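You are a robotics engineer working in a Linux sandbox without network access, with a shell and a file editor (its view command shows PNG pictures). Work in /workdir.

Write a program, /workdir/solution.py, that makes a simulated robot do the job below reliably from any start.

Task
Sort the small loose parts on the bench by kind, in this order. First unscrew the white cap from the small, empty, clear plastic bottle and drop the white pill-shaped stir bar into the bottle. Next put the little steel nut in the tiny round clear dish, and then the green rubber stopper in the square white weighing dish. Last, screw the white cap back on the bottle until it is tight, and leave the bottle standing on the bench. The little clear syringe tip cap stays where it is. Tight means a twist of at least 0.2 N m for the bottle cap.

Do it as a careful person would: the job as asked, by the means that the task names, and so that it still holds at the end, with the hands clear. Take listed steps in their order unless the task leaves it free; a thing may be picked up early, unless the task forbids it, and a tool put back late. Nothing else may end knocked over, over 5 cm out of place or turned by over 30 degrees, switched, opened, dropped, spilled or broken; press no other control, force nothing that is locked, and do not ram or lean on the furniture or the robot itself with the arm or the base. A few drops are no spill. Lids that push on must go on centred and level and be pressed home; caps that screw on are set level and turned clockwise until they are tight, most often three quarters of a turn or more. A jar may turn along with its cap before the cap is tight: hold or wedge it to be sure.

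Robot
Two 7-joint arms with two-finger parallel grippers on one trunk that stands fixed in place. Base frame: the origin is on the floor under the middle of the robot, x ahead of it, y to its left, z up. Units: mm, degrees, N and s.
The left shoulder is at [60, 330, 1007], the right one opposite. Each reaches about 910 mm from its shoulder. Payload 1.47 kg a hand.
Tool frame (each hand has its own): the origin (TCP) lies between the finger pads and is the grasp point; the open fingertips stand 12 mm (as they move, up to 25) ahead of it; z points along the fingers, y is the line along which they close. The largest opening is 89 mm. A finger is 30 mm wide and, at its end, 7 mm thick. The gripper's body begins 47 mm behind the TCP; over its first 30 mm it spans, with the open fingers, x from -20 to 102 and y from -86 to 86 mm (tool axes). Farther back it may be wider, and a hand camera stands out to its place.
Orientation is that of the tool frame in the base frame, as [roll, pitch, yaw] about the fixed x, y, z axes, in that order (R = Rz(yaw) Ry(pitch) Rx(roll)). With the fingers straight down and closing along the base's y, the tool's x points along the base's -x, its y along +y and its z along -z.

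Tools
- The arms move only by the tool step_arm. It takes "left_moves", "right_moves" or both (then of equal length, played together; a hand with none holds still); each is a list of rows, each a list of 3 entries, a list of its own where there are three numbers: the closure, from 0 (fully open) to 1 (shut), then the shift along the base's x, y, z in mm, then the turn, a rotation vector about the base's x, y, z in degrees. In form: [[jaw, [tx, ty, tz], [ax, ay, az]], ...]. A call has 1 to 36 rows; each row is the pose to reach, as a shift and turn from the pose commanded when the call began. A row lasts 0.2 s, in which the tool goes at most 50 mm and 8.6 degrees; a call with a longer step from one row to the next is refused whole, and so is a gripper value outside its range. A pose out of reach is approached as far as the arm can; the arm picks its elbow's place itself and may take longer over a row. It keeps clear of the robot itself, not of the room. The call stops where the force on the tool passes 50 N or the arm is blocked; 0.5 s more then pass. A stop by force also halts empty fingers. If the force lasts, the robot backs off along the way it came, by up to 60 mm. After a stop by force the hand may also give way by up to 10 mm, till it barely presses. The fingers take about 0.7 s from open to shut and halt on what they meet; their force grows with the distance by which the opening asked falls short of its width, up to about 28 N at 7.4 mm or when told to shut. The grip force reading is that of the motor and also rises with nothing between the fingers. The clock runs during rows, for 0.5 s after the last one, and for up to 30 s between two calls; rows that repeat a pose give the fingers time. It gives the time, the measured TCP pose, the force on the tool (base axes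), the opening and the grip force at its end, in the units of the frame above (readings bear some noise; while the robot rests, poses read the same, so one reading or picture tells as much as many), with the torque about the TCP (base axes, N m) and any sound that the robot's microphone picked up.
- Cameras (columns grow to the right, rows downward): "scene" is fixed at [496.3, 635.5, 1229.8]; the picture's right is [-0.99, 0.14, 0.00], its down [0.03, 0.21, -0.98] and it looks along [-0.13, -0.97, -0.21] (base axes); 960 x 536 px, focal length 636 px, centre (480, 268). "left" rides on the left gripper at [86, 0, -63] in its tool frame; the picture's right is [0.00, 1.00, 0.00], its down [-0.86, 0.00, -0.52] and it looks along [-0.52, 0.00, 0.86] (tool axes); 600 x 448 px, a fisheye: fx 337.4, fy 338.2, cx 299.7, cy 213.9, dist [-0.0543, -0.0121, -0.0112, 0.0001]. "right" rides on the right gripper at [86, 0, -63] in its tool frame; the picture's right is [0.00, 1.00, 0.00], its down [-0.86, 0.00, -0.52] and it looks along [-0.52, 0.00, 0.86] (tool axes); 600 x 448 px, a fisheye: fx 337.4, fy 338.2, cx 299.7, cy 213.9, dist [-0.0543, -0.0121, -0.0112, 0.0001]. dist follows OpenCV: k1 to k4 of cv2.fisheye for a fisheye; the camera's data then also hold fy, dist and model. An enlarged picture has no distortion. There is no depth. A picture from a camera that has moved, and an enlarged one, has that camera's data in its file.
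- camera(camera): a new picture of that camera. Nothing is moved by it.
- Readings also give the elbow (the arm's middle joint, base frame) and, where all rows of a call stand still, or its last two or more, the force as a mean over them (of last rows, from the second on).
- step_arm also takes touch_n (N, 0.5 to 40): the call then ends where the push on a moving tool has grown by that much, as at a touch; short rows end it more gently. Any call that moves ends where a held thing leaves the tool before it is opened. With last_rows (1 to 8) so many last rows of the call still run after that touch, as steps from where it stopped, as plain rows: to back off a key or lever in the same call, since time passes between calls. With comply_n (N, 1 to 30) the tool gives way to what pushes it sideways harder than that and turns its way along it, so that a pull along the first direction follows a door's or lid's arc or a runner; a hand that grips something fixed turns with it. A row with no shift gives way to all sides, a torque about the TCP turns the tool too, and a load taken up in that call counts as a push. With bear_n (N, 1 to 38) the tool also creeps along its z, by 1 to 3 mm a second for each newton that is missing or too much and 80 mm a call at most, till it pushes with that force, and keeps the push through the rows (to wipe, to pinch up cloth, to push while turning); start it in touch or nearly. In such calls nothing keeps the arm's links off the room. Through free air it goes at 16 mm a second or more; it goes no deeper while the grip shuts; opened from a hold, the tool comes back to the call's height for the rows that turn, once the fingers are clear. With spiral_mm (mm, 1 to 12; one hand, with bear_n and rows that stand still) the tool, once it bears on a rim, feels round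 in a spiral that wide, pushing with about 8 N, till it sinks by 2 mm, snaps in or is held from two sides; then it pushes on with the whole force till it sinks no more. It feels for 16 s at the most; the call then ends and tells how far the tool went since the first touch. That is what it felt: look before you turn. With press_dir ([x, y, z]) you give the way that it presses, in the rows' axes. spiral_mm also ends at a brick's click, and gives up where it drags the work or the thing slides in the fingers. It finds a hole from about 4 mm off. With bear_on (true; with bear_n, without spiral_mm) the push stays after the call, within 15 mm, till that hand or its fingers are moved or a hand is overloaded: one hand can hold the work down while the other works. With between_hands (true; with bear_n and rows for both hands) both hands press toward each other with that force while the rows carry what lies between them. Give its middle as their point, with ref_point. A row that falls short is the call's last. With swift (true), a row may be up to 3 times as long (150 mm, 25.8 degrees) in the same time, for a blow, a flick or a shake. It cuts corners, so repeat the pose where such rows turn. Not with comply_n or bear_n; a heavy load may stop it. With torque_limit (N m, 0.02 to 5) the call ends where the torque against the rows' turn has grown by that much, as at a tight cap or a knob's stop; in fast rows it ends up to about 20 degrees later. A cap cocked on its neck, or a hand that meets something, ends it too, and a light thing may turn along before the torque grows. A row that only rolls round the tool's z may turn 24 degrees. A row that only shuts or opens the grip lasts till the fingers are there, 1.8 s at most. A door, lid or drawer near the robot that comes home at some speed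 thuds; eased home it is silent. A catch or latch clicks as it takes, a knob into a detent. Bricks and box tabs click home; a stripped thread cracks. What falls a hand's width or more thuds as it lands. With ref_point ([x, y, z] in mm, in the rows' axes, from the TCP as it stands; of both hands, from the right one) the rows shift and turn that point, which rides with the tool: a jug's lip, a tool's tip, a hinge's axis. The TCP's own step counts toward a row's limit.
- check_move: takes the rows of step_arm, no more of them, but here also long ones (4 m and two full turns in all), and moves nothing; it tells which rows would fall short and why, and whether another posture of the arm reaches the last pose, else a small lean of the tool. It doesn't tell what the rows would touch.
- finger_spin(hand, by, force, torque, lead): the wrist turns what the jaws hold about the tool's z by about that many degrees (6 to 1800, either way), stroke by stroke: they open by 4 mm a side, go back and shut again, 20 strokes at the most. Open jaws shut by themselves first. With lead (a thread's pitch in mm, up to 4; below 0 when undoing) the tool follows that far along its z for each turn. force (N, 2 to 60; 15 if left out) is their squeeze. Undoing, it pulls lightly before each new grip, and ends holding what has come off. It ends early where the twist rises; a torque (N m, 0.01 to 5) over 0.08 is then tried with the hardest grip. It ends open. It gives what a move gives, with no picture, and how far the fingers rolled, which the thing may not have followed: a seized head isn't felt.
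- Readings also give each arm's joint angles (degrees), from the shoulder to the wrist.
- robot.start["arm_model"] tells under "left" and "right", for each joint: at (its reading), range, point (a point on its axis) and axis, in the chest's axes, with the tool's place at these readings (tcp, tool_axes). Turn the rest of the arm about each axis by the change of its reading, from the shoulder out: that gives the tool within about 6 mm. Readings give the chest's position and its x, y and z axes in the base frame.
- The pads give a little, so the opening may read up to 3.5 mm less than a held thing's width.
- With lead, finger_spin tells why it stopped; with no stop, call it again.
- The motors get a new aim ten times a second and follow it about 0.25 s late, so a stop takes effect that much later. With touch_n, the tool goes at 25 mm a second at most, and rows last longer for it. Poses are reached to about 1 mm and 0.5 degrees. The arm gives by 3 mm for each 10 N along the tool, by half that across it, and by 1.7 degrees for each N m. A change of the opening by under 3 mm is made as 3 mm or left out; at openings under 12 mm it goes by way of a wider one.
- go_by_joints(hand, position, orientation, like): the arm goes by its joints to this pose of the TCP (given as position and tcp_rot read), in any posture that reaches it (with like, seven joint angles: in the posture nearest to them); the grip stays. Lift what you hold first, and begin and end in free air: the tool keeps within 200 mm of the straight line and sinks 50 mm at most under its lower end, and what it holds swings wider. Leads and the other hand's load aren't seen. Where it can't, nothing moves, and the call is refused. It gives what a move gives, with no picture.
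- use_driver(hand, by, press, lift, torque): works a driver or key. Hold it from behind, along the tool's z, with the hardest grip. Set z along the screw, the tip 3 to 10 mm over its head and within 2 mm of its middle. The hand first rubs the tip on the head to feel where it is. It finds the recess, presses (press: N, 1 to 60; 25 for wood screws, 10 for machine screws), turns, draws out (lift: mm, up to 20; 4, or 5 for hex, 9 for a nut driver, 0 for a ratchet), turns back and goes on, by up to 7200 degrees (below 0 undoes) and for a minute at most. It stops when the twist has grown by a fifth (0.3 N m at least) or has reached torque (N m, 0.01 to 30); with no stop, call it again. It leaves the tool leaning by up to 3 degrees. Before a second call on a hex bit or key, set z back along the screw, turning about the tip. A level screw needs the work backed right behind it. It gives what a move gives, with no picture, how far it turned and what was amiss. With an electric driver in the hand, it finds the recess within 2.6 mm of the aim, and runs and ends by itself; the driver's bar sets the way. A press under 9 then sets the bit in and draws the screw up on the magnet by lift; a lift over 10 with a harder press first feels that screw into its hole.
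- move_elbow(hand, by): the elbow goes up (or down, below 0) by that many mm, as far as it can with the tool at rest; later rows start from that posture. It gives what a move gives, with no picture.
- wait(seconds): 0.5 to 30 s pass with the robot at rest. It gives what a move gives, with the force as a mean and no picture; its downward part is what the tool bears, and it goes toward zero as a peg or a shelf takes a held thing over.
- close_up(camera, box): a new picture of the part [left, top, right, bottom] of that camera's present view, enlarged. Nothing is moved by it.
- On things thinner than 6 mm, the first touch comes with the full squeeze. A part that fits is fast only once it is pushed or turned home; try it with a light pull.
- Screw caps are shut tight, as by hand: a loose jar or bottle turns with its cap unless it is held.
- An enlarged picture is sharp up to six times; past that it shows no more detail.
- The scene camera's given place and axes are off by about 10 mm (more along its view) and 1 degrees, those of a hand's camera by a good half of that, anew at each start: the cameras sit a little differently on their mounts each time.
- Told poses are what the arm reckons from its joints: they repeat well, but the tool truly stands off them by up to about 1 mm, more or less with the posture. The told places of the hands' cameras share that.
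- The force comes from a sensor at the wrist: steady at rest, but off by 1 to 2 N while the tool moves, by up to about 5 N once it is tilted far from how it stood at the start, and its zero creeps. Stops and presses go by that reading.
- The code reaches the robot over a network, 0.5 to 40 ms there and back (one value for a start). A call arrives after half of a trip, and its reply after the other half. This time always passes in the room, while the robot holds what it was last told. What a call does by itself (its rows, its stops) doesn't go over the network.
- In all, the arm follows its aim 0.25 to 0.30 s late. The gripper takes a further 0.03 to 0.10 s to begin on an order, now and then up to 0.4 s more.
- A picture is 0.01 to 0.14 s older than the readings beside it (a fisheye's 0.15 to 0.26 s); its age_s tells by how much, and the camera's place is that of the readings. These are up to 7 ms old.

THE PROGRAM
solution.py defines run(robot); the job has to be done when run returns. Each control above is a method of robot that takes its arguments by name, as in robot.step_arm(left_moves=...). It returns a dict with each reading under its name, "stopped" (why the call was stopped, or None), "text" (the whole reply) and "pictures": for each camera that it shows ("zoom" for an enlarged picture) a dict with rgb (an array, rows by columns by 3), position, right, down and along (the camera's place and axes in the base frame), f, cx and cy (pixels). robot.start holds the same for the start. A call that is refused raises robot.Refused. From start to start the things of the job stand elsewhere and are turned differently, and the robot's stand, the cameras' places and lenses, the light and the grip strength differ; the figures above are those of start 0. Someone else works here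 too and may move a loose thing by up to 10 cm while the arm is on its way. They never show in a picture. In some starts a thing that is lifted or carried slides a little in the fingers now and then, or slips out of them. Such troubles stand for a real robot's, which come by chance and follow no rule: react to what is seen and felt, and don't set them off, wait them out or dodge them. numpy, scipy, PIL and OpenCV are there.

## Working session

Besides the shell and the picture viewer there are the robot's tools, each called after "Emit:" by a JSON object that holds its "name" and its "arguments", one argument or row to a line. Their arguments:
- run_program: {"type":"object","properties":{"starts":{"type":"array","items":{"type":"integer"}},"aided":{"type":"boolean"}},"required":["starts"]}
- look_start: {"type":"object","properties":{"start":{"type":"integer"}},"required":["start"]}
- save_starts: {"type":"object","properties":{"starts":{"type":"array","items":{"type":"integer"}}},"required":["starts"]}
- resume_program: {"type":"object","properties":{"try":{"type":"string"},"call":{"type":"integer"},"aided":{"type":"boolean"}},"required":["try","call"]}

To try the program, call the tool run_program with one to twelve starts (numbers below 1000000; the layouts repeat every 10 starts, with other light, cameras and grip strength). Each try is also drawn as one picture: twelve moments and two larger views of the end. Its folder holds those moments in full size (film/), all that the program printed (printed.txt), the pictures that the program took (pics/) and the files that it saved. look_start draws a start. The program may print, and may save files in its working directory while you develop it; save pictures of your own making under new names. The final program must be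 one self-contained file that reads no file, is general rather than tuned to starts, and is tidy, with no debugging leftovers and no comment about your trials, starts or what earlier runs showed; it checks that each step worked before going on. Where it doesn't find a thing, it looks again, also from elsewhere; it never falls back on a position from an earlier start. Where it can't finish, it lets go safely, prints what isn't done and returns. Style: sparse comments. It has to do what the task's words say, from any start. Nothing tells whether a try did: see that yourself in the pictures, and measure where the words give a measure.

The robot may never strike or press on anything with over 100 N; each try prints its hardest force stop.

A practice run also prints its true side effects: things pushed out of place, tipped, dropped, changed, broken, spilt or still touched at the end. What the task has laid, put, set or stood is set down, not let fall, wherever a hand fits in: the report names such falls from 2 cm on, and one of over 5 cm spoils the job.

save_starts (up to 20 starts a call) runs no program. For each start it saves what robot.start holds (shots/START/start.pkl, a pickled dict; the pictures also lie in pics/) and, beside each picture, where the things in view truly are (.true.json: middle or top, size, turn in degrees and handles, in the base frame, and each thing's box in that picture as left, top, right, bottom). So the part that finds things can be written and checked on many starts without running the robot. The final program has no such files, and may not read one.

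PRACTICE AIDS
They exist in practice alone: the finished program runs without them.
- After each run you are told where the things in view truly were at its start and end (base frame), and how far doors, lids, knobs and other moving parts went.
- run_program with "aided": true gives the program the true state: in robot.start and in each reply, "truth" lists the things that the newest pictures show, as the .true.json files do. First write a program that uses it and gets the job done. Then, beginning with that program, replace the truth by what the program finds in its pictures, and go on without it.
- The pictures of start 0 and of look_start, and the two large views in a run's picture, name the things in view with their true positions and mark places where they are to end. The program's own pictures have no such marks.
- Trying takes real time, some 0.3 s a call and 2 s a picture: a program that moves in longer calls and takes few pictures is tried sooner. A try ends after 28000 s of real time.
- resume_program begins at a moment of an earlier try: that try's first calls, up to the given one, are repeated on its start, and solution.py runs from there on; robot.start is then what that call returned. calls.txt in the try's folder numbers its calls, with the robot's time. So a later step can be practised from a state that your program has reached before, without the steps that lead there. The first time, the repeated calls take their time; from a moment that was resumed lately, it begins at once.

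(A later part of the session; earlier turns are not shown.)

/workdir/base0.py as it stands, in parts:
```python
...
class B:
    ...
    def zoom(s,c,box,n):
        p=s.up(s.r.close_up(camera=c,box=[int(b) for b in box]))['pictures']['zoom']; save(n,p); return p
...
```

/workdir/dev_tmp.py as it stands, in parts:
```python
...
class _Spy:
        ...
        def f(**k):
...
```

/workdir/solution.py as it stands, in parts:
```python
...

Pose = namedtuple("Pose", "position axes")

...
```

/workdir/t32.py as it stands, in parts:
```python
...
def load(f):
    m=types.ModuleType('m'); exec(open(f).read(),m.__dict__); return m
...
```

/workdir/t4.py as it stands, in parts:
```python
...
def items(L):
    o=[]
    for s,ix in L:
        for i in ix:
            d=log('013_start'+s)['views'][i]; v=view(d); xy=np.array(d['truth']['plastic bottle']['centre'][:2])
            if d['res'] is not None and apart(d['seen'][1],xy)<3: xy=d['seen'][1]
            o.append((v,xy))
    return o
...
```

Emit:
{"name": "run_program", "arguments": {
  "starts": [290,291,292,293,294,295,296,297,298,299]
}}

```text
start 290: the program ran to its end; ended at 332 s after 201 calls; force stops 0; side effects: none; picture: runs/054_start290/film.png
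truly, at the start (base frame, mm): plastic bottle middle [449.0, -271.0, 954.0], turned 160.0 degrees; magnetic stir bar middle [540.0, -90.0, 904.0], turned -4.0 degrees; steel nut middle [561.0, 76.0, 902.0], turned 168.0 degrees; small clear dish middle [500.0, 31.0, 903.0], turned -115.0 degrees; rubber stopper middle [597.0, -102.0, 918.0], turned 109.0 degrees; weighing dish middle [511.0, -171.0, 913.0], turned -82.0 degrees; bottle cap middle [449.0, -271.0, 1002.0], turned 160.0 degrees; syringe tip cap middle [540.0, 128.0, 908.0], turned -90.0 degrees; tube cap middle [491.0, 310.0, 993.0], turned -110.0 degrees
truly, at the end (base frame, mm): plastic bottle middle [450.0, -273.0, 954.0], turned 159.0 degrees; magnetic stir bar middle [439.0, -277.0, 908.0], turned -158.0 degrees; steel nut middle [500.0, 30.0, 906.0], turned 167.0 degrees; small clear dish middle [500.0, 31.0, 903.0], turned -115.0 degrees; rubber stopper middle [512.0, -171.0, 922.0], turned 113.0 degrees; weighing dish middle [511.0, -171.0, 913.0], turned -82.0 degrees; tube cap middle [491.0, 310.0, 993.0], turned -110.0 degrees; sample tube middle [491.0, 310.0, 948.0], turned -110.0 degrees; glass beaker middle [558.0, 363.0, 945.0], turned -115.0 degrees; bottle cap middle [450.0, -273.0, 1002.0], turned -105.0 degrees; tweezers arm middle [465.0, -580.0, 905.0], turned to -0.0 degrees (shut 0.0, open 3.0); tweezers middle [465.0, -588.0, 901.0], turned -93.0 degrees; rate key middle [664.0, 293.0, 945.0], slid to -0.0 (shut 0.0, open 2.0); volume key middle [664.0, 269.0, 945.0], slid to -0.0 (shut 0.0, open 2.0); stop key middle [664.0, 245.0, 945.0], slid to -0.0 (shut 0.0, open 2.0); run key middle [664.0, 221.0, 945.0], slid to -0.0 (shut 0.0, open 2.0)
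truly, parts that move: tweezers arm turns from 0 (shut) to 3 (open) degrees: -0 at the start, -0 to -0 on the way, -0 at the end; rate key slides from 0 (shut) to 2 (open) mm: -0 at the start, -0 to -0 on the way, -0 at the end; volume key slides from 0 (shut) to 2 (open) mm: -0 at the start, -0 to -0 on the way, -0 at the end; stop key slides from 0 (shut) to 2 (open) mm: -0 at the start, -0 to -0 on the way, -0 at the end; run key slides from 0 (shut) to 2 (open) mm: -0 at the start, -0 to -0 on the way, -0 at the end; microtube lid turns from 0 (shut) to 130 (open) degrees: -0 at the start, -0 to -0 on the way, -0 at the end; microtube lid turns from 0 (shut) to 130 (open) degrees: -0 at the start, -0 to -0 on the way, -0 at the end; microtube lid turns from 0 (shut) to 130 (open) degrees: -0 at the start, -0 to -0 on the way, -0 at the end
All done.

start 291: the program ran to its end; ended at 342 s after 201 calls; force stops 0; side effects: none; picture: runs/054_start291/film.png
truly, at the start (base frame, mm): plastic bottle middle [591.0, -176.0, 954.0], turned -67.0 degrees; magnetic stir bar middle [492.0, 177.0, 904.0], turned -110.0 degrees; steel nut middle [476.0, 334.0, 902.0], turned -66.0 degrees; small clear dish middle [489.0, -194.0, 903.0], turned 52.0 degrees; rubber stopper middle [477.0, -118.0, 918.0], turned 153.0 degrees; weighing dish middle [514.0, -293.0, 913.0], turned 99.0 degrees; bottle cap middle [591.0, -176.0, 1002.0], turned -67.0 degrees; tube cap middle [491.0, 260.0, 993.0], turned -110.0 degrees; sample tube middle [491.0, 260.0, 948.0], turned -110.0 degrees
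truly, at the end (base frame, mm): plastic bottle middle [589.0, -177.0, 954.0], turned -72.0 degrees; magnetic stir bar middle [593.0, -188.0, 908.0], turned 89.0 degrees; steel nut middle [488.0, -194.0, 906.0], turned 17.0 degrees; small clear dish middle [489.0, -194.0, 903.0], turned 52.0 degrees; rubber stopper middle [514.0, -293.0, 922.0], turned 153.0 degrees; weighing dish middle [514.0, -293.0, 913.0], turned 99.0 degrees; tube cap middle [491.0, 260.0, 993.0], turned -110.0 degrees; sample tube middle [491.0, 260.0, 948.0], turned -110.0 degrees; glass beaker middle [558.0, 313.0, 945.0], turned -115.0 degrees; tweezers arm middle [465.0, -630.0, 905.0], turned to -0.0 degrees (shut 0.0, open 3.0); tweezers middle [465.0, -638.0, 901.0], turned -93.0 degrees; rate key middle [664.0, 243.0, 945.0], slid to -0.0 (shut 0.0, open 2.0); measuring cup middle [692.0, 455.0, 919.0], turned -90.0 degrees; volume key middle [664.0, 219.0, 945.0], slid to -0.0 (shut 0.0, open 2.0); stop key middle [664.0, 195.0, 945.0], slid to -0.0 (shut 0.0, open 2.0); z key middle [648.0, -535.0, 918.0], slid to -0.0 (shut 0.0, open 1.0)
truly, parts that move: tweezers arm turns from 0 (shut) to 3 (open) degrees: -0 at the start, -0 to -0 on the way, -0 at the end; rate key slides from 0 (shut) to 2 (open) mm: -0 at the start, -0 to -0 on the way, -0 at the end; volume key slides from 0 (shut) to 2 (open) mm: -0 at the start, -0 to -0 on the way, -0 at the end; stop key slides from 0 (shut) to 2 (open) mm: -0 at the start, -0 to -0 on the way, -0 at the end; space key slides from 0 (shut) to 1 (open) mm: -0 at the start, -0 to -0 on the way, -0 at the end; microtube lid turns from 0 (shut) to 130 (open) degrees: -0 at the start, -0 to -0 on the way, -0 at the end; microtube lid turns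 from 0 (shut) to 130 (open) degrees: -0 at the start, -0 to -0 on the way, -0 at the end; microtube lid turns from 0 (shut) to 130 (open) degrees: -0 at the start, -0 to -0 on the way, -0 at the end
All done.

start 292: the program ran to its end; ended at 332 s after 199 calls; force stops 0; side effects: none; picture: runs/054_start292/film.png
truly, at the start (base frame, mm): plastic bottle middle [604.0, -112.0, 954.0], turned -5.0 degrees; magnetic stir bar middle [439.0, 166.0, 904.0], turned 100.0 degrees; steel nut middle [418.0, 68.0, 902.0], turned -177.0 degrees; small clear dish middle [575.0, 42.0, 903.0], turned 86.0 degrees; rubber stopper middle [574.0, -21.0, 918.0], turned 108.0 degrees; weighing dish middle [581.0, -223.0, 913.0], turned 13.0 degrees; bottle cap middle [604.0, -112.0, 1002.0], turned -5.0 degrees; tube cap middle [491.0, 310.0, 993.0], turned -110.0 degrees; syringe tip cap middle [540.0, 128.0, 908.0], turned -90.0 degrees; sample tube middle [491.0, 310.0, 948.0], turned -110.0 degrees; microtube lid middle [712.0, -197.0, 1009.0], turned to -0.0 degrees (shut 0.0, open 130.0); microtube lid middle [714.0, -218.0, 1009.0], turned to -0.0 degrees (shut 0.0, open 130.0); microtube lid middle [715.0, -238.0, 1009.0], turned to -0.0 degrees (shut 0.0, open 130.0)
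truly, at the end (base frame, mm): plastic bottle middle [604.0, -112.0, 954.0], turned -5.0 degrees; magnetic stir bar middle [597.0, -124.0, 908.0], turned 179.0 degrees; steel nut middle [575.0, 43.0, 906.0], turned 171.0 degrees; small clear dish middle [575.0, 42.0, 903.0], turned 86.0 degrees; rubber stopper middle [580.0, -224.0, 922.0], turned 108.0 degrees; weighing dish middle [581.0, -223.0, 913.0], turned 13.0 degrees; tube cap middle [491.0, 310.0, 993.0], turned -110.0 degrees; sample tube middle [491.0, 310.0, 948.0], turned -110.0 degrees; glass beaker middle [558.0, 363.0, 945.0], turned -115.0 degrees; tweezers arm middle [465.0, -580.0, 905.0], turned to -0.0 degrees (shut 0.0, open 3.0); tweezers middle [465.0, -588.0, 901.0], turned -92.0 degrees; stop key middle [664.0, 245.0, 945.0], slid to -0.0 (shut 0.0, open 2.0); run key middle [664.0, 221.0, 945.0], slid to -0.0 (shut 0.0, open 2.0); syringe tip cap middle [540.0, 128.0, 908.0], turned -90.0 degrees; measuring cup middle [692.0, 505.0, 919.0], turned -90.0 degrees; space key middle [631.0, -570.0, 918.0], slid to -0.0 (shut 0.0, open 1.0)
truly, parts that move: microtube lid turns from 0 (shut) to 130 (open) degrees: -0 at the start, -0 to -0 on the way, -0 at the end; microtube lid turns from 0 (shut) to 130 (open) degrees: -0 at the start, -0 to -0 on the way, -0 at the end; microtube lid turns from 0 (shut) to 130 (open) degrees: -0 at the start, -0 to -0 on the way, -0 at the end; tweezers arm turns from 0 (shut) to 3 (open) degrees: -0 at the start, -0 to -0 on the way, -0 at the end; rate key slides from 0 (shut) to 2 (open) mm: -0 at the start, -0 to -0 on the way, -0 at the end; volume key slides from 0 (shut) to 2 (open) mm: -0 at the start, -0 to -0 on the way, -0 at the end; stop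 key slides from 0 (shut) to 2 (open) mm: -0 at the start, -0 to -0 on the way, -0 at the end; run key slides from 0 (shut) to 2 (open) mm: -0 at the start, -0 to -0 on the way, -0 at the end
All done.

start 293: the program ran to its end; ended at 346 s after 207 calls; force stops 0; side effects: none; picture: runs/054_start293/film.png
truly, at the start (base frame, mm): plastic bottle middle [480.0, -59.0, 954.0], turned 93.0 degrees; magnetic stir bar middle [534.0, 220.0, 904.0], turned 160.0 degrees; steel nut middle [536.0, 408.0, 902.0], turned 62.0 degrees; small clear dish middle [656.0, -34.0, 903.0], turned -123.0 degrees; rubber stopper middle [542.0, 12.0, 918.0], turned -29.0 degrees; weighing dish middle [568.0, -172.0, 913.0], turned 92.0 degrees; bottle cap middle [480.0, -59.0, 1002.0], turned 93.0 degrees; tube cap middle [541.0, 310.0, 993.0], turned -110.0 degrees
truly, at the end (base frame, mm): plastic bottle middle [481.0, -61.0, 954.0], turned 92.0 degrees; rubber stopper middle [568.0, -172.0, 922.0], turned -30.0 degrees; weighing dish middle [568.0, -172.0, 913.0], turned 92.0 degrees; tube cap middle [541.0, 310.0, 993.0], turned -110.0 degrees; sample tube middle [541.0, 310.0, 948.0], turned -110.0 degrees; glass beaker middle [608.0, 363.0, 945.0], turned -115.0 degrees; tweezers arm middle [515.0, -580.0, 905.0], turned to -0.0 degrees (shut 0.0, open 3.0); tweezers middle [515.0, -588.0, 901.0], turned -93.0 degrees; rate key middle [714.0, 293.0, 945.0], slid to -0.0 (shut 0.0, open 2.0); volume key middle [714.0, 269.0, 945.0], slid to -0.0 (shut 0.0, open 2.0); stop key middle [714.0, 245.0, 945.0], slid to -0.0 (shut 0.0, open 2.0); run key middle [714.0, 221.0, 945.0], slid to -0.0 (shut 0.0, open 2.0); space key middle [681.0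, -570.0, 918.0], slid to -0.0 (shut 0.0, open 1.0)
truly, parts that move: tweezers arm turns from 0 (shut) to 3 (open) degrees: -0 at the start, -0 to -0 on the way, -0 at the end; rate key slides from 0 (shut) to 2 (open) mm: -0 at the start, -0 to -0 on the way, -0 at the end; volume key slides from 0 (shut) to 2 (open) mm: -0 at the start, -0 to -0 on the way, -0 at the end; stop key slides from 0 (shut) to 2 (open) mm: -0 at the start, -0 to -0 on the way, -0 at the end; run key slides from 0 (shut) to 2 (open) mm: -0 at the start, -0 to -0 on the way, -0 at the end; microtube lid turns from 0 (shut) to 130 (open) degrees: -0 at the start, -0 to -0 on the way, -0 at the end; microtube lid turns from 0 (shut) to 130 (open) degrees: -0 at the start, -0 to -0 on the way, -0 at the end; microtube lid turns from 0 (shut) to 130 (open) degrees: -0 at the start, -0 to -0 on the way, -0 at the end
All done.

start 294: the program ran to its end; ended at 312 s after 197 calls; force stops 0; side effects: none; picture: runs/054_start294/film.png
truly, at the start (base frame, mm): plastic bottle middle [548.0, -162.0, 954.0], turned -68.0 degrees; magnetic stir bar middle [722.0, 56.0, 904.0], turned -78.0 degrees; steel nut middle [532.0, 54.0, 902.0], turned 54.0 degrees; small clear dish middle [599.0, 64.0, 903.0], turned -92.0 degrees; rubber stopper middle [510.0, 128.0, 918.0], turned 144.0 degrees; weighing dish middle [686.0, -73.0, 913.0], turned 37.0 degrees; bottle cap middle [548.0, -162.0, 1002.0], turned -68.0 degrees; tube cap middle [541.0, 360.0, 993.0], turned -110.0 degrees
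truly, at the end (base frame, mm): plastic bottle middle [548.0, -161.0, 954.0], turned -67.0 degrees; magnetic stir bar middle [555.0, -176.0, 908.0], turned -63.0 degrees; rubber stopper middle [685.0, -74.0, 922.0], turned -166.0 degrees; weighing dish middle [686.0, -73.0, 913.0], turned 37.0 degrees; tube cap middle [541.0, 360.0, 993.0], turned -110.0 degrees; sample tube middle [541.0, 360.0, 948.0], turned -110.0 degrees; glass beaker middle [608.0, 413.0, 945.0], turned -115.0 degrees; tweezers arm middle [515.0, -530.0, 905.0], turned to -0.0 degrees (shut 0.0, open 3.0); tweezers middle [515.0, -538.0, 901.0], turned -92.0 degrees; rate key middle [714.0, 343.0, 945.0], slid to -0.0 (shut 0.0, open 2.0); volume key middle [714.0, 319.0, 945.0], slid to -0.0 (shut 0.0, open 2.0); stop key middle [714.0, 295.0, 945.0], slid to -0.0 (shut 0.0, open 2.0); run key middle [714.0, 271.0, 945.0], slid to -0.0 (shut 0.0, open 2.0); space key middle [681.0, -520.0, 918.0], slid to -0.0 (shut 0.0, open 1.0); bottle cap middle [548.0, -161.0, 1002.0], turned 31.0 degrees
truly, parts that move: tweezers arm turns from 0 (shut) to 3 (open) degrees: -0 at the start, -0 to -0 on the way, -0 at the end; rate key slides from 0 (shut) to 2 (open) mm: -0 at the start, -0 to -0 on the way, -0 at the end; volume key slides from 0 (shut) to 2 (open) mm: -0 at the start, -0 to -0 on the way, -0 at the end; stop key slides from 0 (shut) to 2 (open) mm: -0 at the start, -0 to -0 on the way, -0 at the end; run key slides from 0 (shut) to 2 (open) mm: -0 at the start, -0 to -0 on the way, -0 at the end; microtube lid turns from 0 (shut) to 130 (open) degrees: -0 at the start, -0 to -0 on the way, -0 at the end; microtube lid turns from 0 (shut) to 130 (open) degrees: -0 at the start, -0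 to -0 on the way, -0 at the end; microtube lid turns from 0 (shut) to 130 (open) degrees: -0 at the start, -0 to -0 on the way, -0 at the end
All done.

start 295: the program ran to its end; ended at 313 s after 198 calls; force stops 0; side effects: none; picture: runs/054_start295/film.png
truly, at the start (base frame, mm): plastic bottle middle [635.0, -88.0, 954.0], turned 116.0 degrees; magnetic stir bar middle [527.0, 165.0, 904.0], turned 48.0 degrees; steel nut middle [482.0, 245.0, 902.0], turned 58.0 degrees; small clear dish middle [506.0, -11.0, 903.0], turned -82.0 degrees; rubber stopper middle [497.0, -193.0, 918.0], turned 61.0 degrees; weighing dish middle [493.0, -360.0, 913.0], turned -104.0 degrees; tube cap middle [541.0, 310.0, 993.0], turned -110.0 degrees; bottle cap middle [635.0, -88.0, 1002.0], turned 116.0 degrees; sample tube middle [541.0, 310.0, 948.0], turned -110.0 degrees
truly, at the end (base frame, mm): plastic bottle middle [637.0, -87.0, 954.0], turned 115.0 degrees; steel nut middle [506.0, -11.0, 906.0], turned 55.0 degrees; small clear dish middle [506.0, -11.0, 903.0], turned -82.0 degrees; rubber stopper middle [491.0, -360.0, 922.0], turned 62.0 degrees; weighing dish middle [493.0, -360.0, 913.0], turned -104.0 degrees; tube cap middle [541.0, 310.0, 993.0], turned -110.0 degrees; sample tube middle [541.0, 310.0, 948.0], turned -110.0 degrees; glass beaker middle [608.0, 363.0, 945.0], turned -115.0 degrees; tweezers arm middle [515.0, -580.0, 905.0], turned to -0.0 degrees (shut 0.0, open 3.0); tweezers middle [515.0, -588.0, 901.0], turned -92.0 degrees; rate key middle [714.0, 293.0, 945.0], slid to -0.0 (shut 0.0, open 2.0); volume key middle [714.0, 269.0, 945.0], slid to -0.0 (shut 0.0, open 2.0); stop key middle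 [714.0, 245.0, 945.0], slid to -0.0 (shut 0.0, open 2.0); run key middle [714.0, 221.0, 945.0], slid to -0.0 (shut 0.0, open 2.0); measuring cup middle [742.0, 505.0, 919.0], turned -90.0 degrees; space key middle [681.0, -570.0, 918.0], slid to -0.0 (shut 0.0, open 1.0)
truly, parts that move: tweezers arm turns from 0 (shut) to 3 (open) degrees: -0 at the start, -0 to -0 on the way, -0 at the end; rate key slides from 0 (shut) to 2 (open) mm: -0 at the start, -0 to -0 on the way, -0 at the end; volume key slides from 0 (shut) to 2 (open) mm: -0 at the start, -0 to -0 on the way, -0 at the end; stop key slides from 0 (shut) to 2 (open) mm: -0 at the start, -0 to -0 on the way, -0 at the end; run key slides from 0 (shut) to 2 (open) mm: -0 at the start, -0 to -0 on the way, -0 at the end; microtube lid turns from 0 (shut) to 130 (open) degrees: -0 at the start, -0 to -0 on the way, -0 at the end; microtube lid turns from 0 (shut) to 130 (open) degrees: -0 at the start, -0 to -0 on the way, -0 at the end; microtube lid turns from 0 (shut) to 130 (open) degrees: -0 at the start, -0 to -0 on the way, -0 at the end
All done.

start 296: the program ran to its end; ended at 320 s after 199 calls; force stops 0; side effects: none; picture: runs/054_start296/film.png
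truly, at the start (base frame, mm): plastic bottle middle [553.0, -168.0, 954.0], turned 103.0 degrees; magnetic stir bar middle [649.0, 78.0, 904.0], turned 109.0 degrees; steel nut middle [527.0, 176.0, 902.0], turned -176.0 degrees; small clear dish middle [671.0, -99.0, 903.0], turned 75.0 degrees; rubber stopper middle [505.0, 9.0, 918.0], turned 150.0 degrees; weighing dish middle [558.0, -294.0, 913.0], turned -127.0 degrees; bottle cap middle [553.0, -168.0, 1002.0], turned 103.0 degrees; tube cap middle [541.0, 310.0, 993.0], turned -110.0 degrees; sample tube middle [541.0, 310.0, 948.0], turned -110.0 degrees; syringe tip cap middle [590.0, 128.0, 908.0], turned -90.0 degrees; glass beaker middle [608.0, 363.0, 945.0], turned -115.0 degrees; run key middle [714.0, 221.0, 945.0], slid to -0.0 (shut 0.0, open 2.0); stop key middle [714.0, 245.0, 945.0], slid to -0.0 (shut 0.0, open 2.0)
truly, at the end (base frame, mm): plastic bottle middle [554.0, -169.0, 954.0], turned 103.0 degrees; magnetic stir bar middle [537.0, -171.0, 908.0], turned 19.0 degrees; steel nut middle [672.0, -102.0, 906.0], turned 165.0 degrees; small clear dish middle [671.0, -99.0, 903.0], turned 75.0 degrees; rubber stopper middle [558.0, -293.0, 922.0], turned 150.0 degrees; weighing dish middle [558.0, -294.0, 913.0], turned -127.0 degrees; tube cap middle [541.0, 310.0, 993.0], turned -110.0 degrees; sample tube middle [541.0, 310.0, 948.0], turned -110.0 degrees; glass beaker middle [608.0, 363.0, 945.0], turned -115.0 degrees; tweezers arm middle [515.0, -580.0, 905.0], turned to -0.0 degrees (shut 0.0, open 3.0); tweezers middle [515.0, -588.0, 901.0], turned -93.0 degrees; rate key middle [714.0, 293.0, 945.0], slid to -0.0 (shut 0.0, open 2.0); volume key middle [714.0, 269.0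, 945.0], slid to -0.0 (shut 0.0, open 2.0); syringe tip cap middle [590.0, 128.0, 908.0], turned -90.0 degrees; stop key middle [714.0, 245.0, 945.0], slid to -0.0 (shut 0.0, open 2.0); run key middle [714.0, 221.0, 945.0], slid to -0.0 (shut 0.0, open 2.0)
truly, parts that move: run key slides from 0 (shut) to 2 (open) mm: -0 at the start, -0 to -0 on the way, -0 at the end; stop key slides from 0 (shut) to 2 (open) mm: -0 at the start, -0 to -0 on the way, -0 at the end; tweezers arm turns from 0 (shut) to 3 (open) degrees: -0 at the start, -0 to -0 on the way, -0 at the end; rate key slides from 0 (shut) to 2 (open) mm: -0 at the start, -0 to -0 on the way, -0 at the end; volume key slides from 0 (shut) to 2 (open) mm: -0 at the start, -0 to -0 on the way, -0 at the end; microtube lid turns from 0 (shut) to 130 (open) degrees: -0 at the start, -0 to -0 on the way, -0 at the end; microtube lid turns from 0 (shut) to 130 (open) degrees: -0 at the start, -0 to -0 on the way, -0 at the end; microtube lid turns from 0 (shut) to 130 (open) degrees: -0 at the start, -0 to -0 on the way, -0 at the end
All done.

start 297: the program ran to its end; ended at 321 s after 199 calls; force stops 0; side effects: none; picture: runs/054_start297/film.png
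truly, at the start (base frame, mm): plastic bottle middle [479.0, -129.0, 954.0], turned -168.0 degrees; magnetic stir bar middle [561.0, 181.0, 904.0], turned -129.0 degrees; steel nut middle [494.0, 98.0, 902.0], turned 111.0 degrees; small clear dish middle [523.0, -32.0, 903.0], turned -56.0 degrees; rubber stopper middle [536.0, 42.0, 918.0], turned 129.0 degrees; weighing dish middle [675.0, -142.0, 913.0], turned 106.0 degrees; bottle cap middle [479.0, -129.0, 1002.0], turned -168.0 degrees; tube cap middle [541.0, 310.0, 993.0], turned -110.0 degrees
truly, at the end (base frame, mm): plastic bottle middle [480.0, -128.0, 954.0], turned -168.0 degrees; steel nut middle [523.0, -31.0, 906.0], turned 102.0 degrees; small clear dish middle [523.0, -32.0, 903.0], turned -56.0 degrees; rubber stopper middle [676.0, -143.0, 922.0], turned -138.0 degrees; weighing dish middle [675.0, -142.0, 913.0], turned 106.0 degrees; tube cap middle [541.0, 310.0, 993.0], turned -110.0 degrees; sample tube middle [541.0, 310.0, 948.0], turned -110.0 degrees; glass beaker middle [608.0, 363.0, 945.0], turned -115.0 degrees; tweezers arm middle [515.0, -580.0, 905.0], turned to -0.0 degrees (shut 0.0, open 3.0); tweezers middle [515.0, -588.0, 901.0], turned -93.0 degrees; rate key middle [714.0, 293.0, 945.0], slid to -0.0 (shut 0.0, open 2.0); volume key middle [714.0, 269.0, 945.0], slid to -0.0 (shut 0.0, open 2.0); stop key middle [714.0, 245.0, 945.0], slid to -0.0 (shut 0.0, open 2.0); syringe tip cap middle [590.0, 128.0, 908.0], turned -90.0 degrees; run key middle [714.0, 221.0, 945.0], slid to -0.0 (shut 0.0, open 2.0); bottle cap middle [480.0, -128.0, 1002.0], turned -152.0 degrees
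truly, parts that move: tweezers arm turns from 0 (shut) to 3 (open) degrees: -0 at the start, -0 to -0 on the way, -0 at the end; rate key slides from 0 (shut) to 2 (open) mm: -0 at the start, -0 to -0 on the way, -0 at the end; volume key slides from 0 (shut) to 2 (open) mm: -0 at the start, -0 to -0 on the way, -0 at the end; stop key slides from 0 (shut) to 2 (open) mm: -0 at the start, -0 to -0 on the way, -0 at the end; run key slides from 0 (shut) to 2 (open) mm: -0 at the start, -0 to -0 on the way, -0 at the end; microtube lid turns from 0 (shut) to 130 (open) degrees: -0 at the start, -0 to -0 on the way, -0 at the end; microtube lid turns from 0 (shut) to 130 (open) degrees: -0 at the start, -0 to -0 on the way, -0 at the end; microtube lid turns from 0 (shut) to 130 (open) degrees: -0 at the start, -0 to -0 on the way, -0 at the end
All done.

start 298: the program ran to its end; ended at 349 s after 201 calls; force stops 0; side effects: none; picture: runs/054_start298/film.png
truly, at the start (base frame, mm): plastic bottle middle [494.0, -125.0, 954.0], turned -170.0 degrees; magnetic stir bar middle [489.0, 150.0, 904.0], turned -12.0 degrees; steel nut middle [615.0, 392.0, 902.0], turned -58.0 degrees; small clear dish middle [612.0, 7.0, 903.0], turned -160.0 degrees; rubber stopper middle [646.0, -52.0, 918.0], turned 114.0 degrees; weighing dish middle [510.0, -271.0, 913.0], turned 60.0 degrees; bottle cap middle [494.0, -125.0, 1002.0], turned -171.0 degrees; tube cap middle [541.0, 260.0, 993.0], turned -110.0 degrees; sample tube middle [541.0, 260.0, 948.0], turned -110.0 degrees; glass beaker middle [608.0, 313.0, 945.0], turned -115.0 degrees; syringe tip cap middle [590.0, 78.0, 908.0], turned -90.0 degrees
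truly, at the end (base frame, mm): plastic bottle middle [494.0, -126.0, 954.0], turned -171.0 degrees; magnetic stir bar middle [481.0, -118.0, 908.0], turned -27.0 degrees; steel nut middle [612.0, 8.0, 906.0], turned -36.0 degrees; small clear dish middle [612.0, 7.0, 903.0], turned -160.0 degrees; rubber stopper middle [509.0, -272.0, 922.0], turned 84.0 degrees; weighing dish middle [510.0, -271.0, 913.0], turned 60.0 degrees; tube cap middle [541.0, 260.0, 993.0], turned -110.0 degrees; sample tube middle [541.0, 260.0, 948.0], turned -110.0 degrees; glass beaker middle [608.0, 313.0, 945.0], turned -115.0 degrees; tweezers arm middle [515.0, -630.0, 905.0], turned to -0.0 degrees (shut 0.0, open 3.0); tweezers middle [515.0, -638.0, 901.0], turned -92.0 degrees; rate key middle [714.0, 243.0, 945.0], slid to -0.0 (shut 0.0, open 2.0); volume key middle [714.0, 219.0, 945.0], slid to -0.0 (shut 0.0, open 2.0); measuring cup middle [742.0, 455.0, 919.0], turned -90.0 degrees; stop key middle [714.0, 195.0, 945.0], slid to -0.0 (shut 0.0, open 2.0); bottle cap middle [494.0, -126.0, 1002.0], turned 135.0 degrees
truly, parts that move: tweezers arm turns from 0 (shut) to 3 (open) degrees: -0 at the start, -0 to -0 on the way, -0 at the end; rate key slides from 0 (shut) to 2 (open) mm: -0 at the start, -0 to -0 on the way, -0 at the end; volume key slides from 0 (shut) to 2 (open) mm: -0 at the start, -0 to -0 on the way, -0 at the end; stop key slides from 0 (shut) to 2 (open) mm: -0 at the start, -0 to -0 on the way, -0 at the end; run key slides from 0 (shut) to 2 (open) mm: -0 at the start, -0 to -0 on the way, -0 at the end; microtube lid turns from 0 (shut) to 130 (open) degrees: -0 at the start, -0 to -0 on the way, -0 at the end; microtube lid turns from 0 (shut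) to 130 (open) degrees: -0 at the start, -0 to -0 on the way, -0 at the end; microtube lid turns from 0 (shut) to 130 (open) degrees: -0 at the start, -0 to -0 on the way, -0 at the end
All done.

start 299: the program ran to its end; ended at 347 s after 200 calls; force stops 0; side effects: none; picture: runs/054_start299/film.png
truly, at the start (base frame, mm): plastic bottle middle [434.0, -252.0, 954.0], turned 175.0 degrees; magnetic stir bar middle [581.0, -19.0, 904.0], turned -152.0 degrees; steel nut middle [479.0, 464.0, 902.0], turned -92.0 degrees; small clear dish middle [537.0, 93.0, 903.0], turned -115.0 degrees; rubber stopper middle [444.0, 26.0, 918.0], turned -32.0 degrees; weighing dish middle [587.0, -199.0, 913.0], turned 97.0 degrees; bottle cap middle [434.0, -252.0, 1002.0], turned 175.0 degrees; tube cap middle [491.0, 360.0, 993.0], turned -110.0 degrees
truly, at the end (base frame, mm): plastic bottle middle [433.0, -254.0, 954.0], turned 173.0 degrees; magnetic stir bar middle [418.0, -251.0, 908.0], turned 109.0 degrees; steel nut middle [538.0, 92.0, 906.0], turned 5.0 degrees; small clear dish middle [537.0, 93.0, 903.0], turned -115.0 degrees; rubber stopper middle [587.0, -200.0, 922.0], turned -32.0 degrees; weighing dish middle [587.0, -199.0, 913.0], turned 97.0 degrees; tube cap middle [491.0, 360.0, 993.0], turned -110.0 degrees; sample tube middle [491.0, 360.0, 948.0], turned -110.0 degrees; glass beaker middle [558.0, 413.0, 945.0], turned -115.0 degrees; tweezers arm middle [465.0, -530.0, 905.0], turned to -0.0 degrees (shut 0.0, open 3.0); tweezers middle [465.0, -538.0, 901.0], turned -93.0 degrees; bottle cap middle [433.0, -254.0, 1002.0], turned -89.0 degrees; rate key middle [664.0, 343.0, 945.0], slid to -0.0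 (shut 0.0, open 2.0); volume key middle [664.0, 319.0, 945.0], slid to -0.0 (shut 0.0, open 2.0); stop key middle [664.0, 295.0, 945.0], slid to -0.0 (shut 0.0, open 2.0); syringe tip cap middle [540.0, 178.0, 908.0], turned -90.0 degrees
truly, parts that move: tweezers arm turns from 0 (shut) to 3 (open) degrees: -0 at the start, -0 to -0 on the way, -0 at the end; rate key slides from 0 (shut) to 2 (open) mm: -0 at the start, -0 to -0 on the way, -0 at the end; volume key slides from 0 (shut) to 2 (open) mm: -0 at the start, -0 to -0 on the way, -0 at the end; stop key slides from 0 (shut) to 2 (open) mm: -0 at the start, -0 to -0 on the way, -0 at the end; microtube lid turns from 0 (shut) to 130 (open) degrees: -0 at the start, -0 to -0 on the way, -0 at the end; microtube lid turns from 0 (shut) to 130 (open) degrees: -0 at the start, -0 to -0 on the way, -0 at the end; microtube lid turns from 0 (shut) to 130 (open) degrees: -0 at the start, -0 to -0 on the way, -0 at the end; microtube lid turns from 0 (shut) to 130 (open) degrees: -0 at the start, -0 to -0 on the way, -0 at the end
All done.
```

```bash
cd /workdir && python3 - <<'EOF'
import cv2,json,glob,numpy as np
B={290:(450,-273),291:(589,-177),292:(604,-112),293:(481,-61),294:(548,-161),295:(637,-87),296:(554,-169),297:(480,-128),298:(494,-126),299:(433,-254)}
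ims=[];tops=[]
for s,(x,y) in B.items():
    d=f'runs/054_start{s}/'; j=json.load(open(d+'pics/000_scene.json'))
    im=cv2.imread(sorted(glob.glob(d+'film/*.png'))[-1]); k=im.shape[1]/960
    q=np.array([x,y,940.])-j['position']; z=q@j['along']; u=(j['cx']+j['f']*(q@j['right'])/z)*k; v=(j['cy']+j['f']*(q@j['down'])/z)*k
    h=int(105*j['f']/z*k); p=cv2.copyMakeBorder(im,300,300,300,300,0)
    c=cv2.resize(p[int(v)+300-h:int(v)+300+h,int(u)+300-h:int(u)+300+h],(300,300),interpolation=cv2.INTER_CUBIC); cv2.putText(c,str(s),(4,20),0,.7,(255,0,0),2); ims.append(c)
    tops.append(cv2.resize(cv2.imread(sorted(glob.glob(d+'pics/*zoom.png'))[-1]),(300,300),interpolation=cv2.INTER_AREA))
cv2.imwrite('v/a.png',np.vstack([np.hstack(r) for r in (ims[:5],tops[:5],ims[5:],tops[5:])]))
def over(s,xy):
    return [p[:-4]+'png' for p in sorted(glob.glob(f'runs/054_start{s}/pics/*zoom.json'))[12:] if np.linalg.norm(np.array(json.load(open(p))['position'][:2])-xy)<25 and json.load(open(p))['along'][2]<-.97]
out=[]
def add(s,f,crop):
    im=cv2.imread(f); n=im.shape[0]; m=int(n*crop); im=cv2.resize(im[m:n-m,m:n-m],(360,360)); cv2.putText(im,f'{s}:{f[-12:-9]}',(4,20),0,.7,(255,0,0),2); out.append(im)
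for s in (293,295,297):
    L=over(s,B[s])[:-1]; add(s,L[0],.3); add(s,L[-1],.3)
add(293,over(293,(656,-34))[-1],.1); add(294,over(294,(599,64))[-1],.1)
cv2.imwrite('v/b.png',np.vstack([np.hstack(out[:4]),np.hstack(out[4:])]))
EOF
cmp solution.py final_v8.py && cmp solution.py runs/054_start299/solution.py && echo same; grep -n "truth\|pickle\|open(" solution.py
```

```text
same
```

View /workdir/v/a.png

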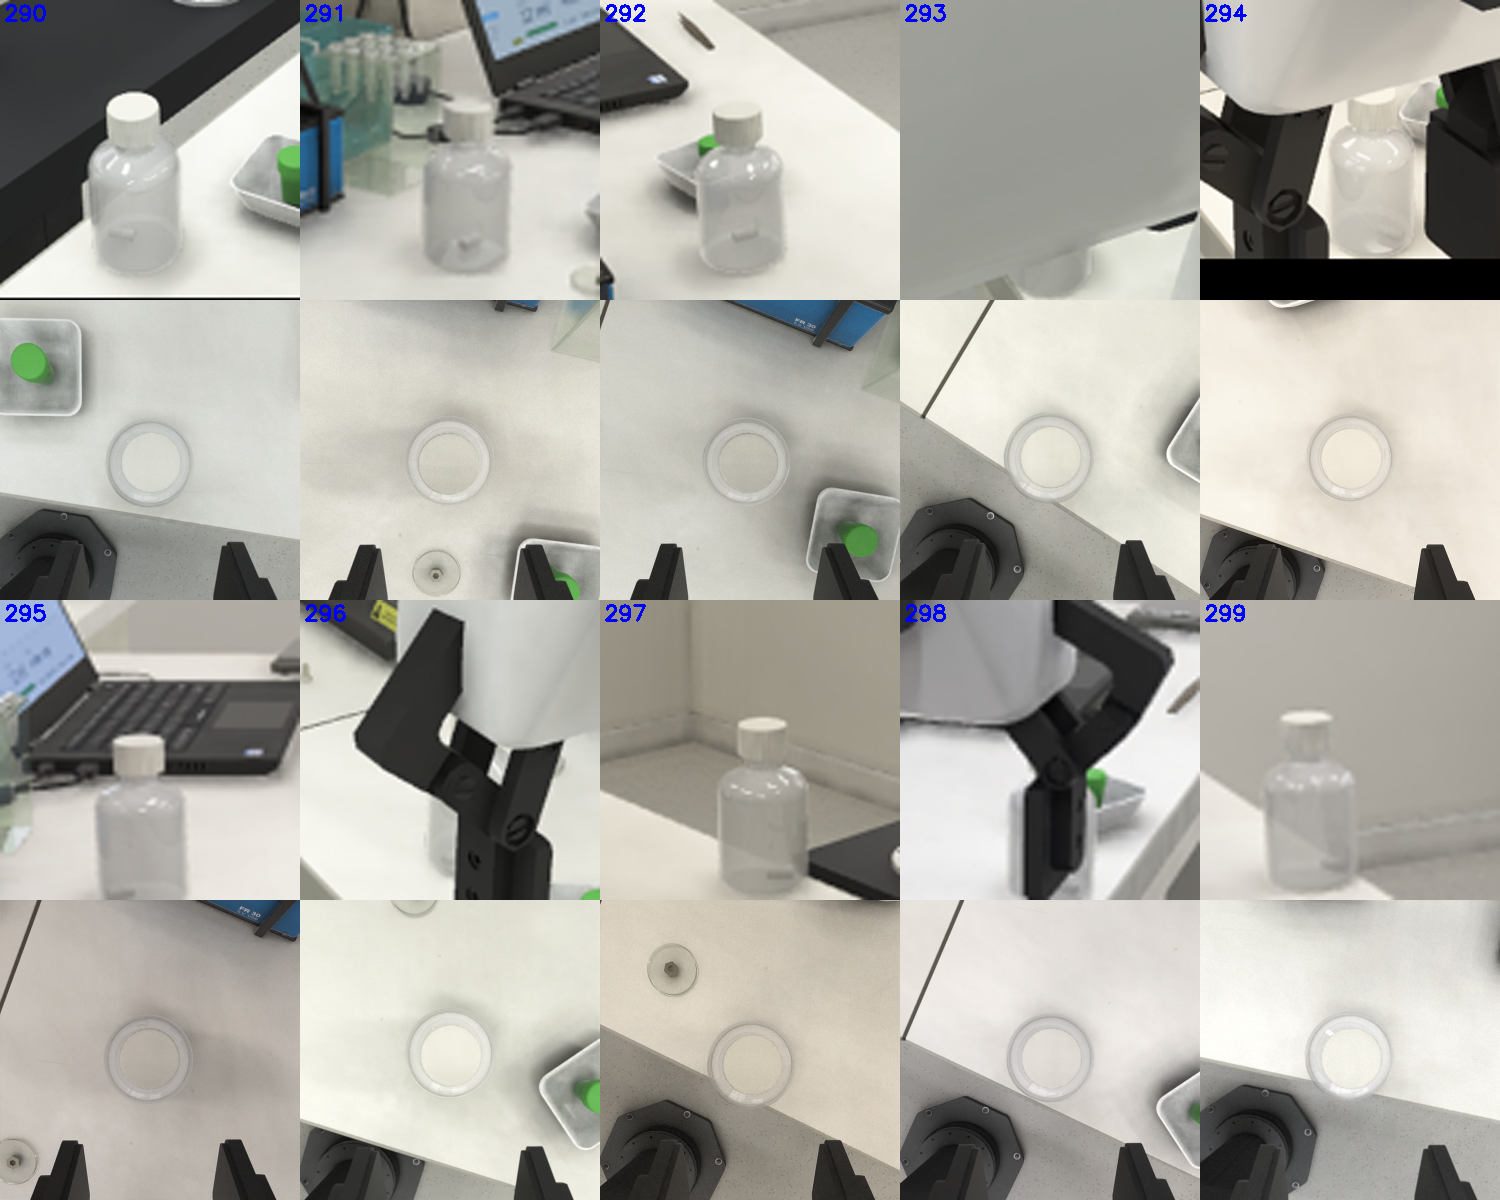

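View /workdir/v/b.png

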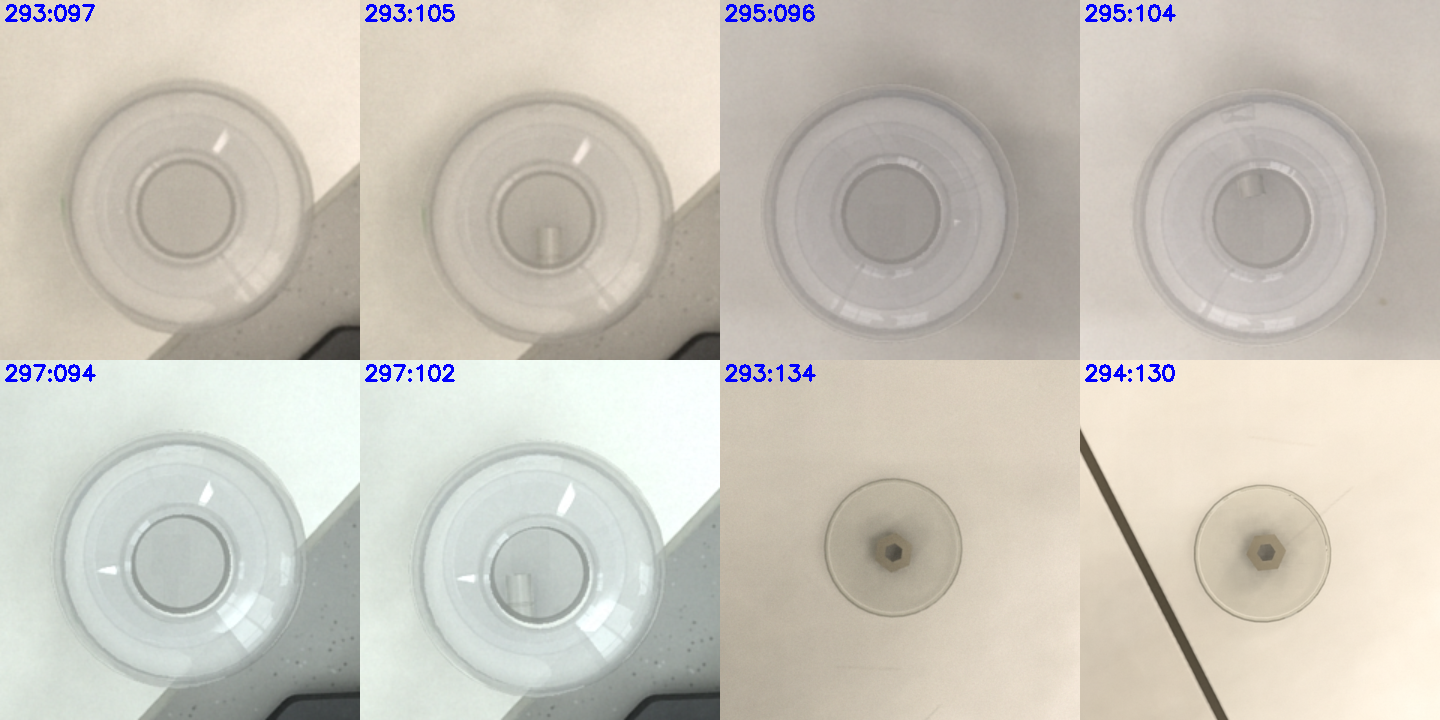

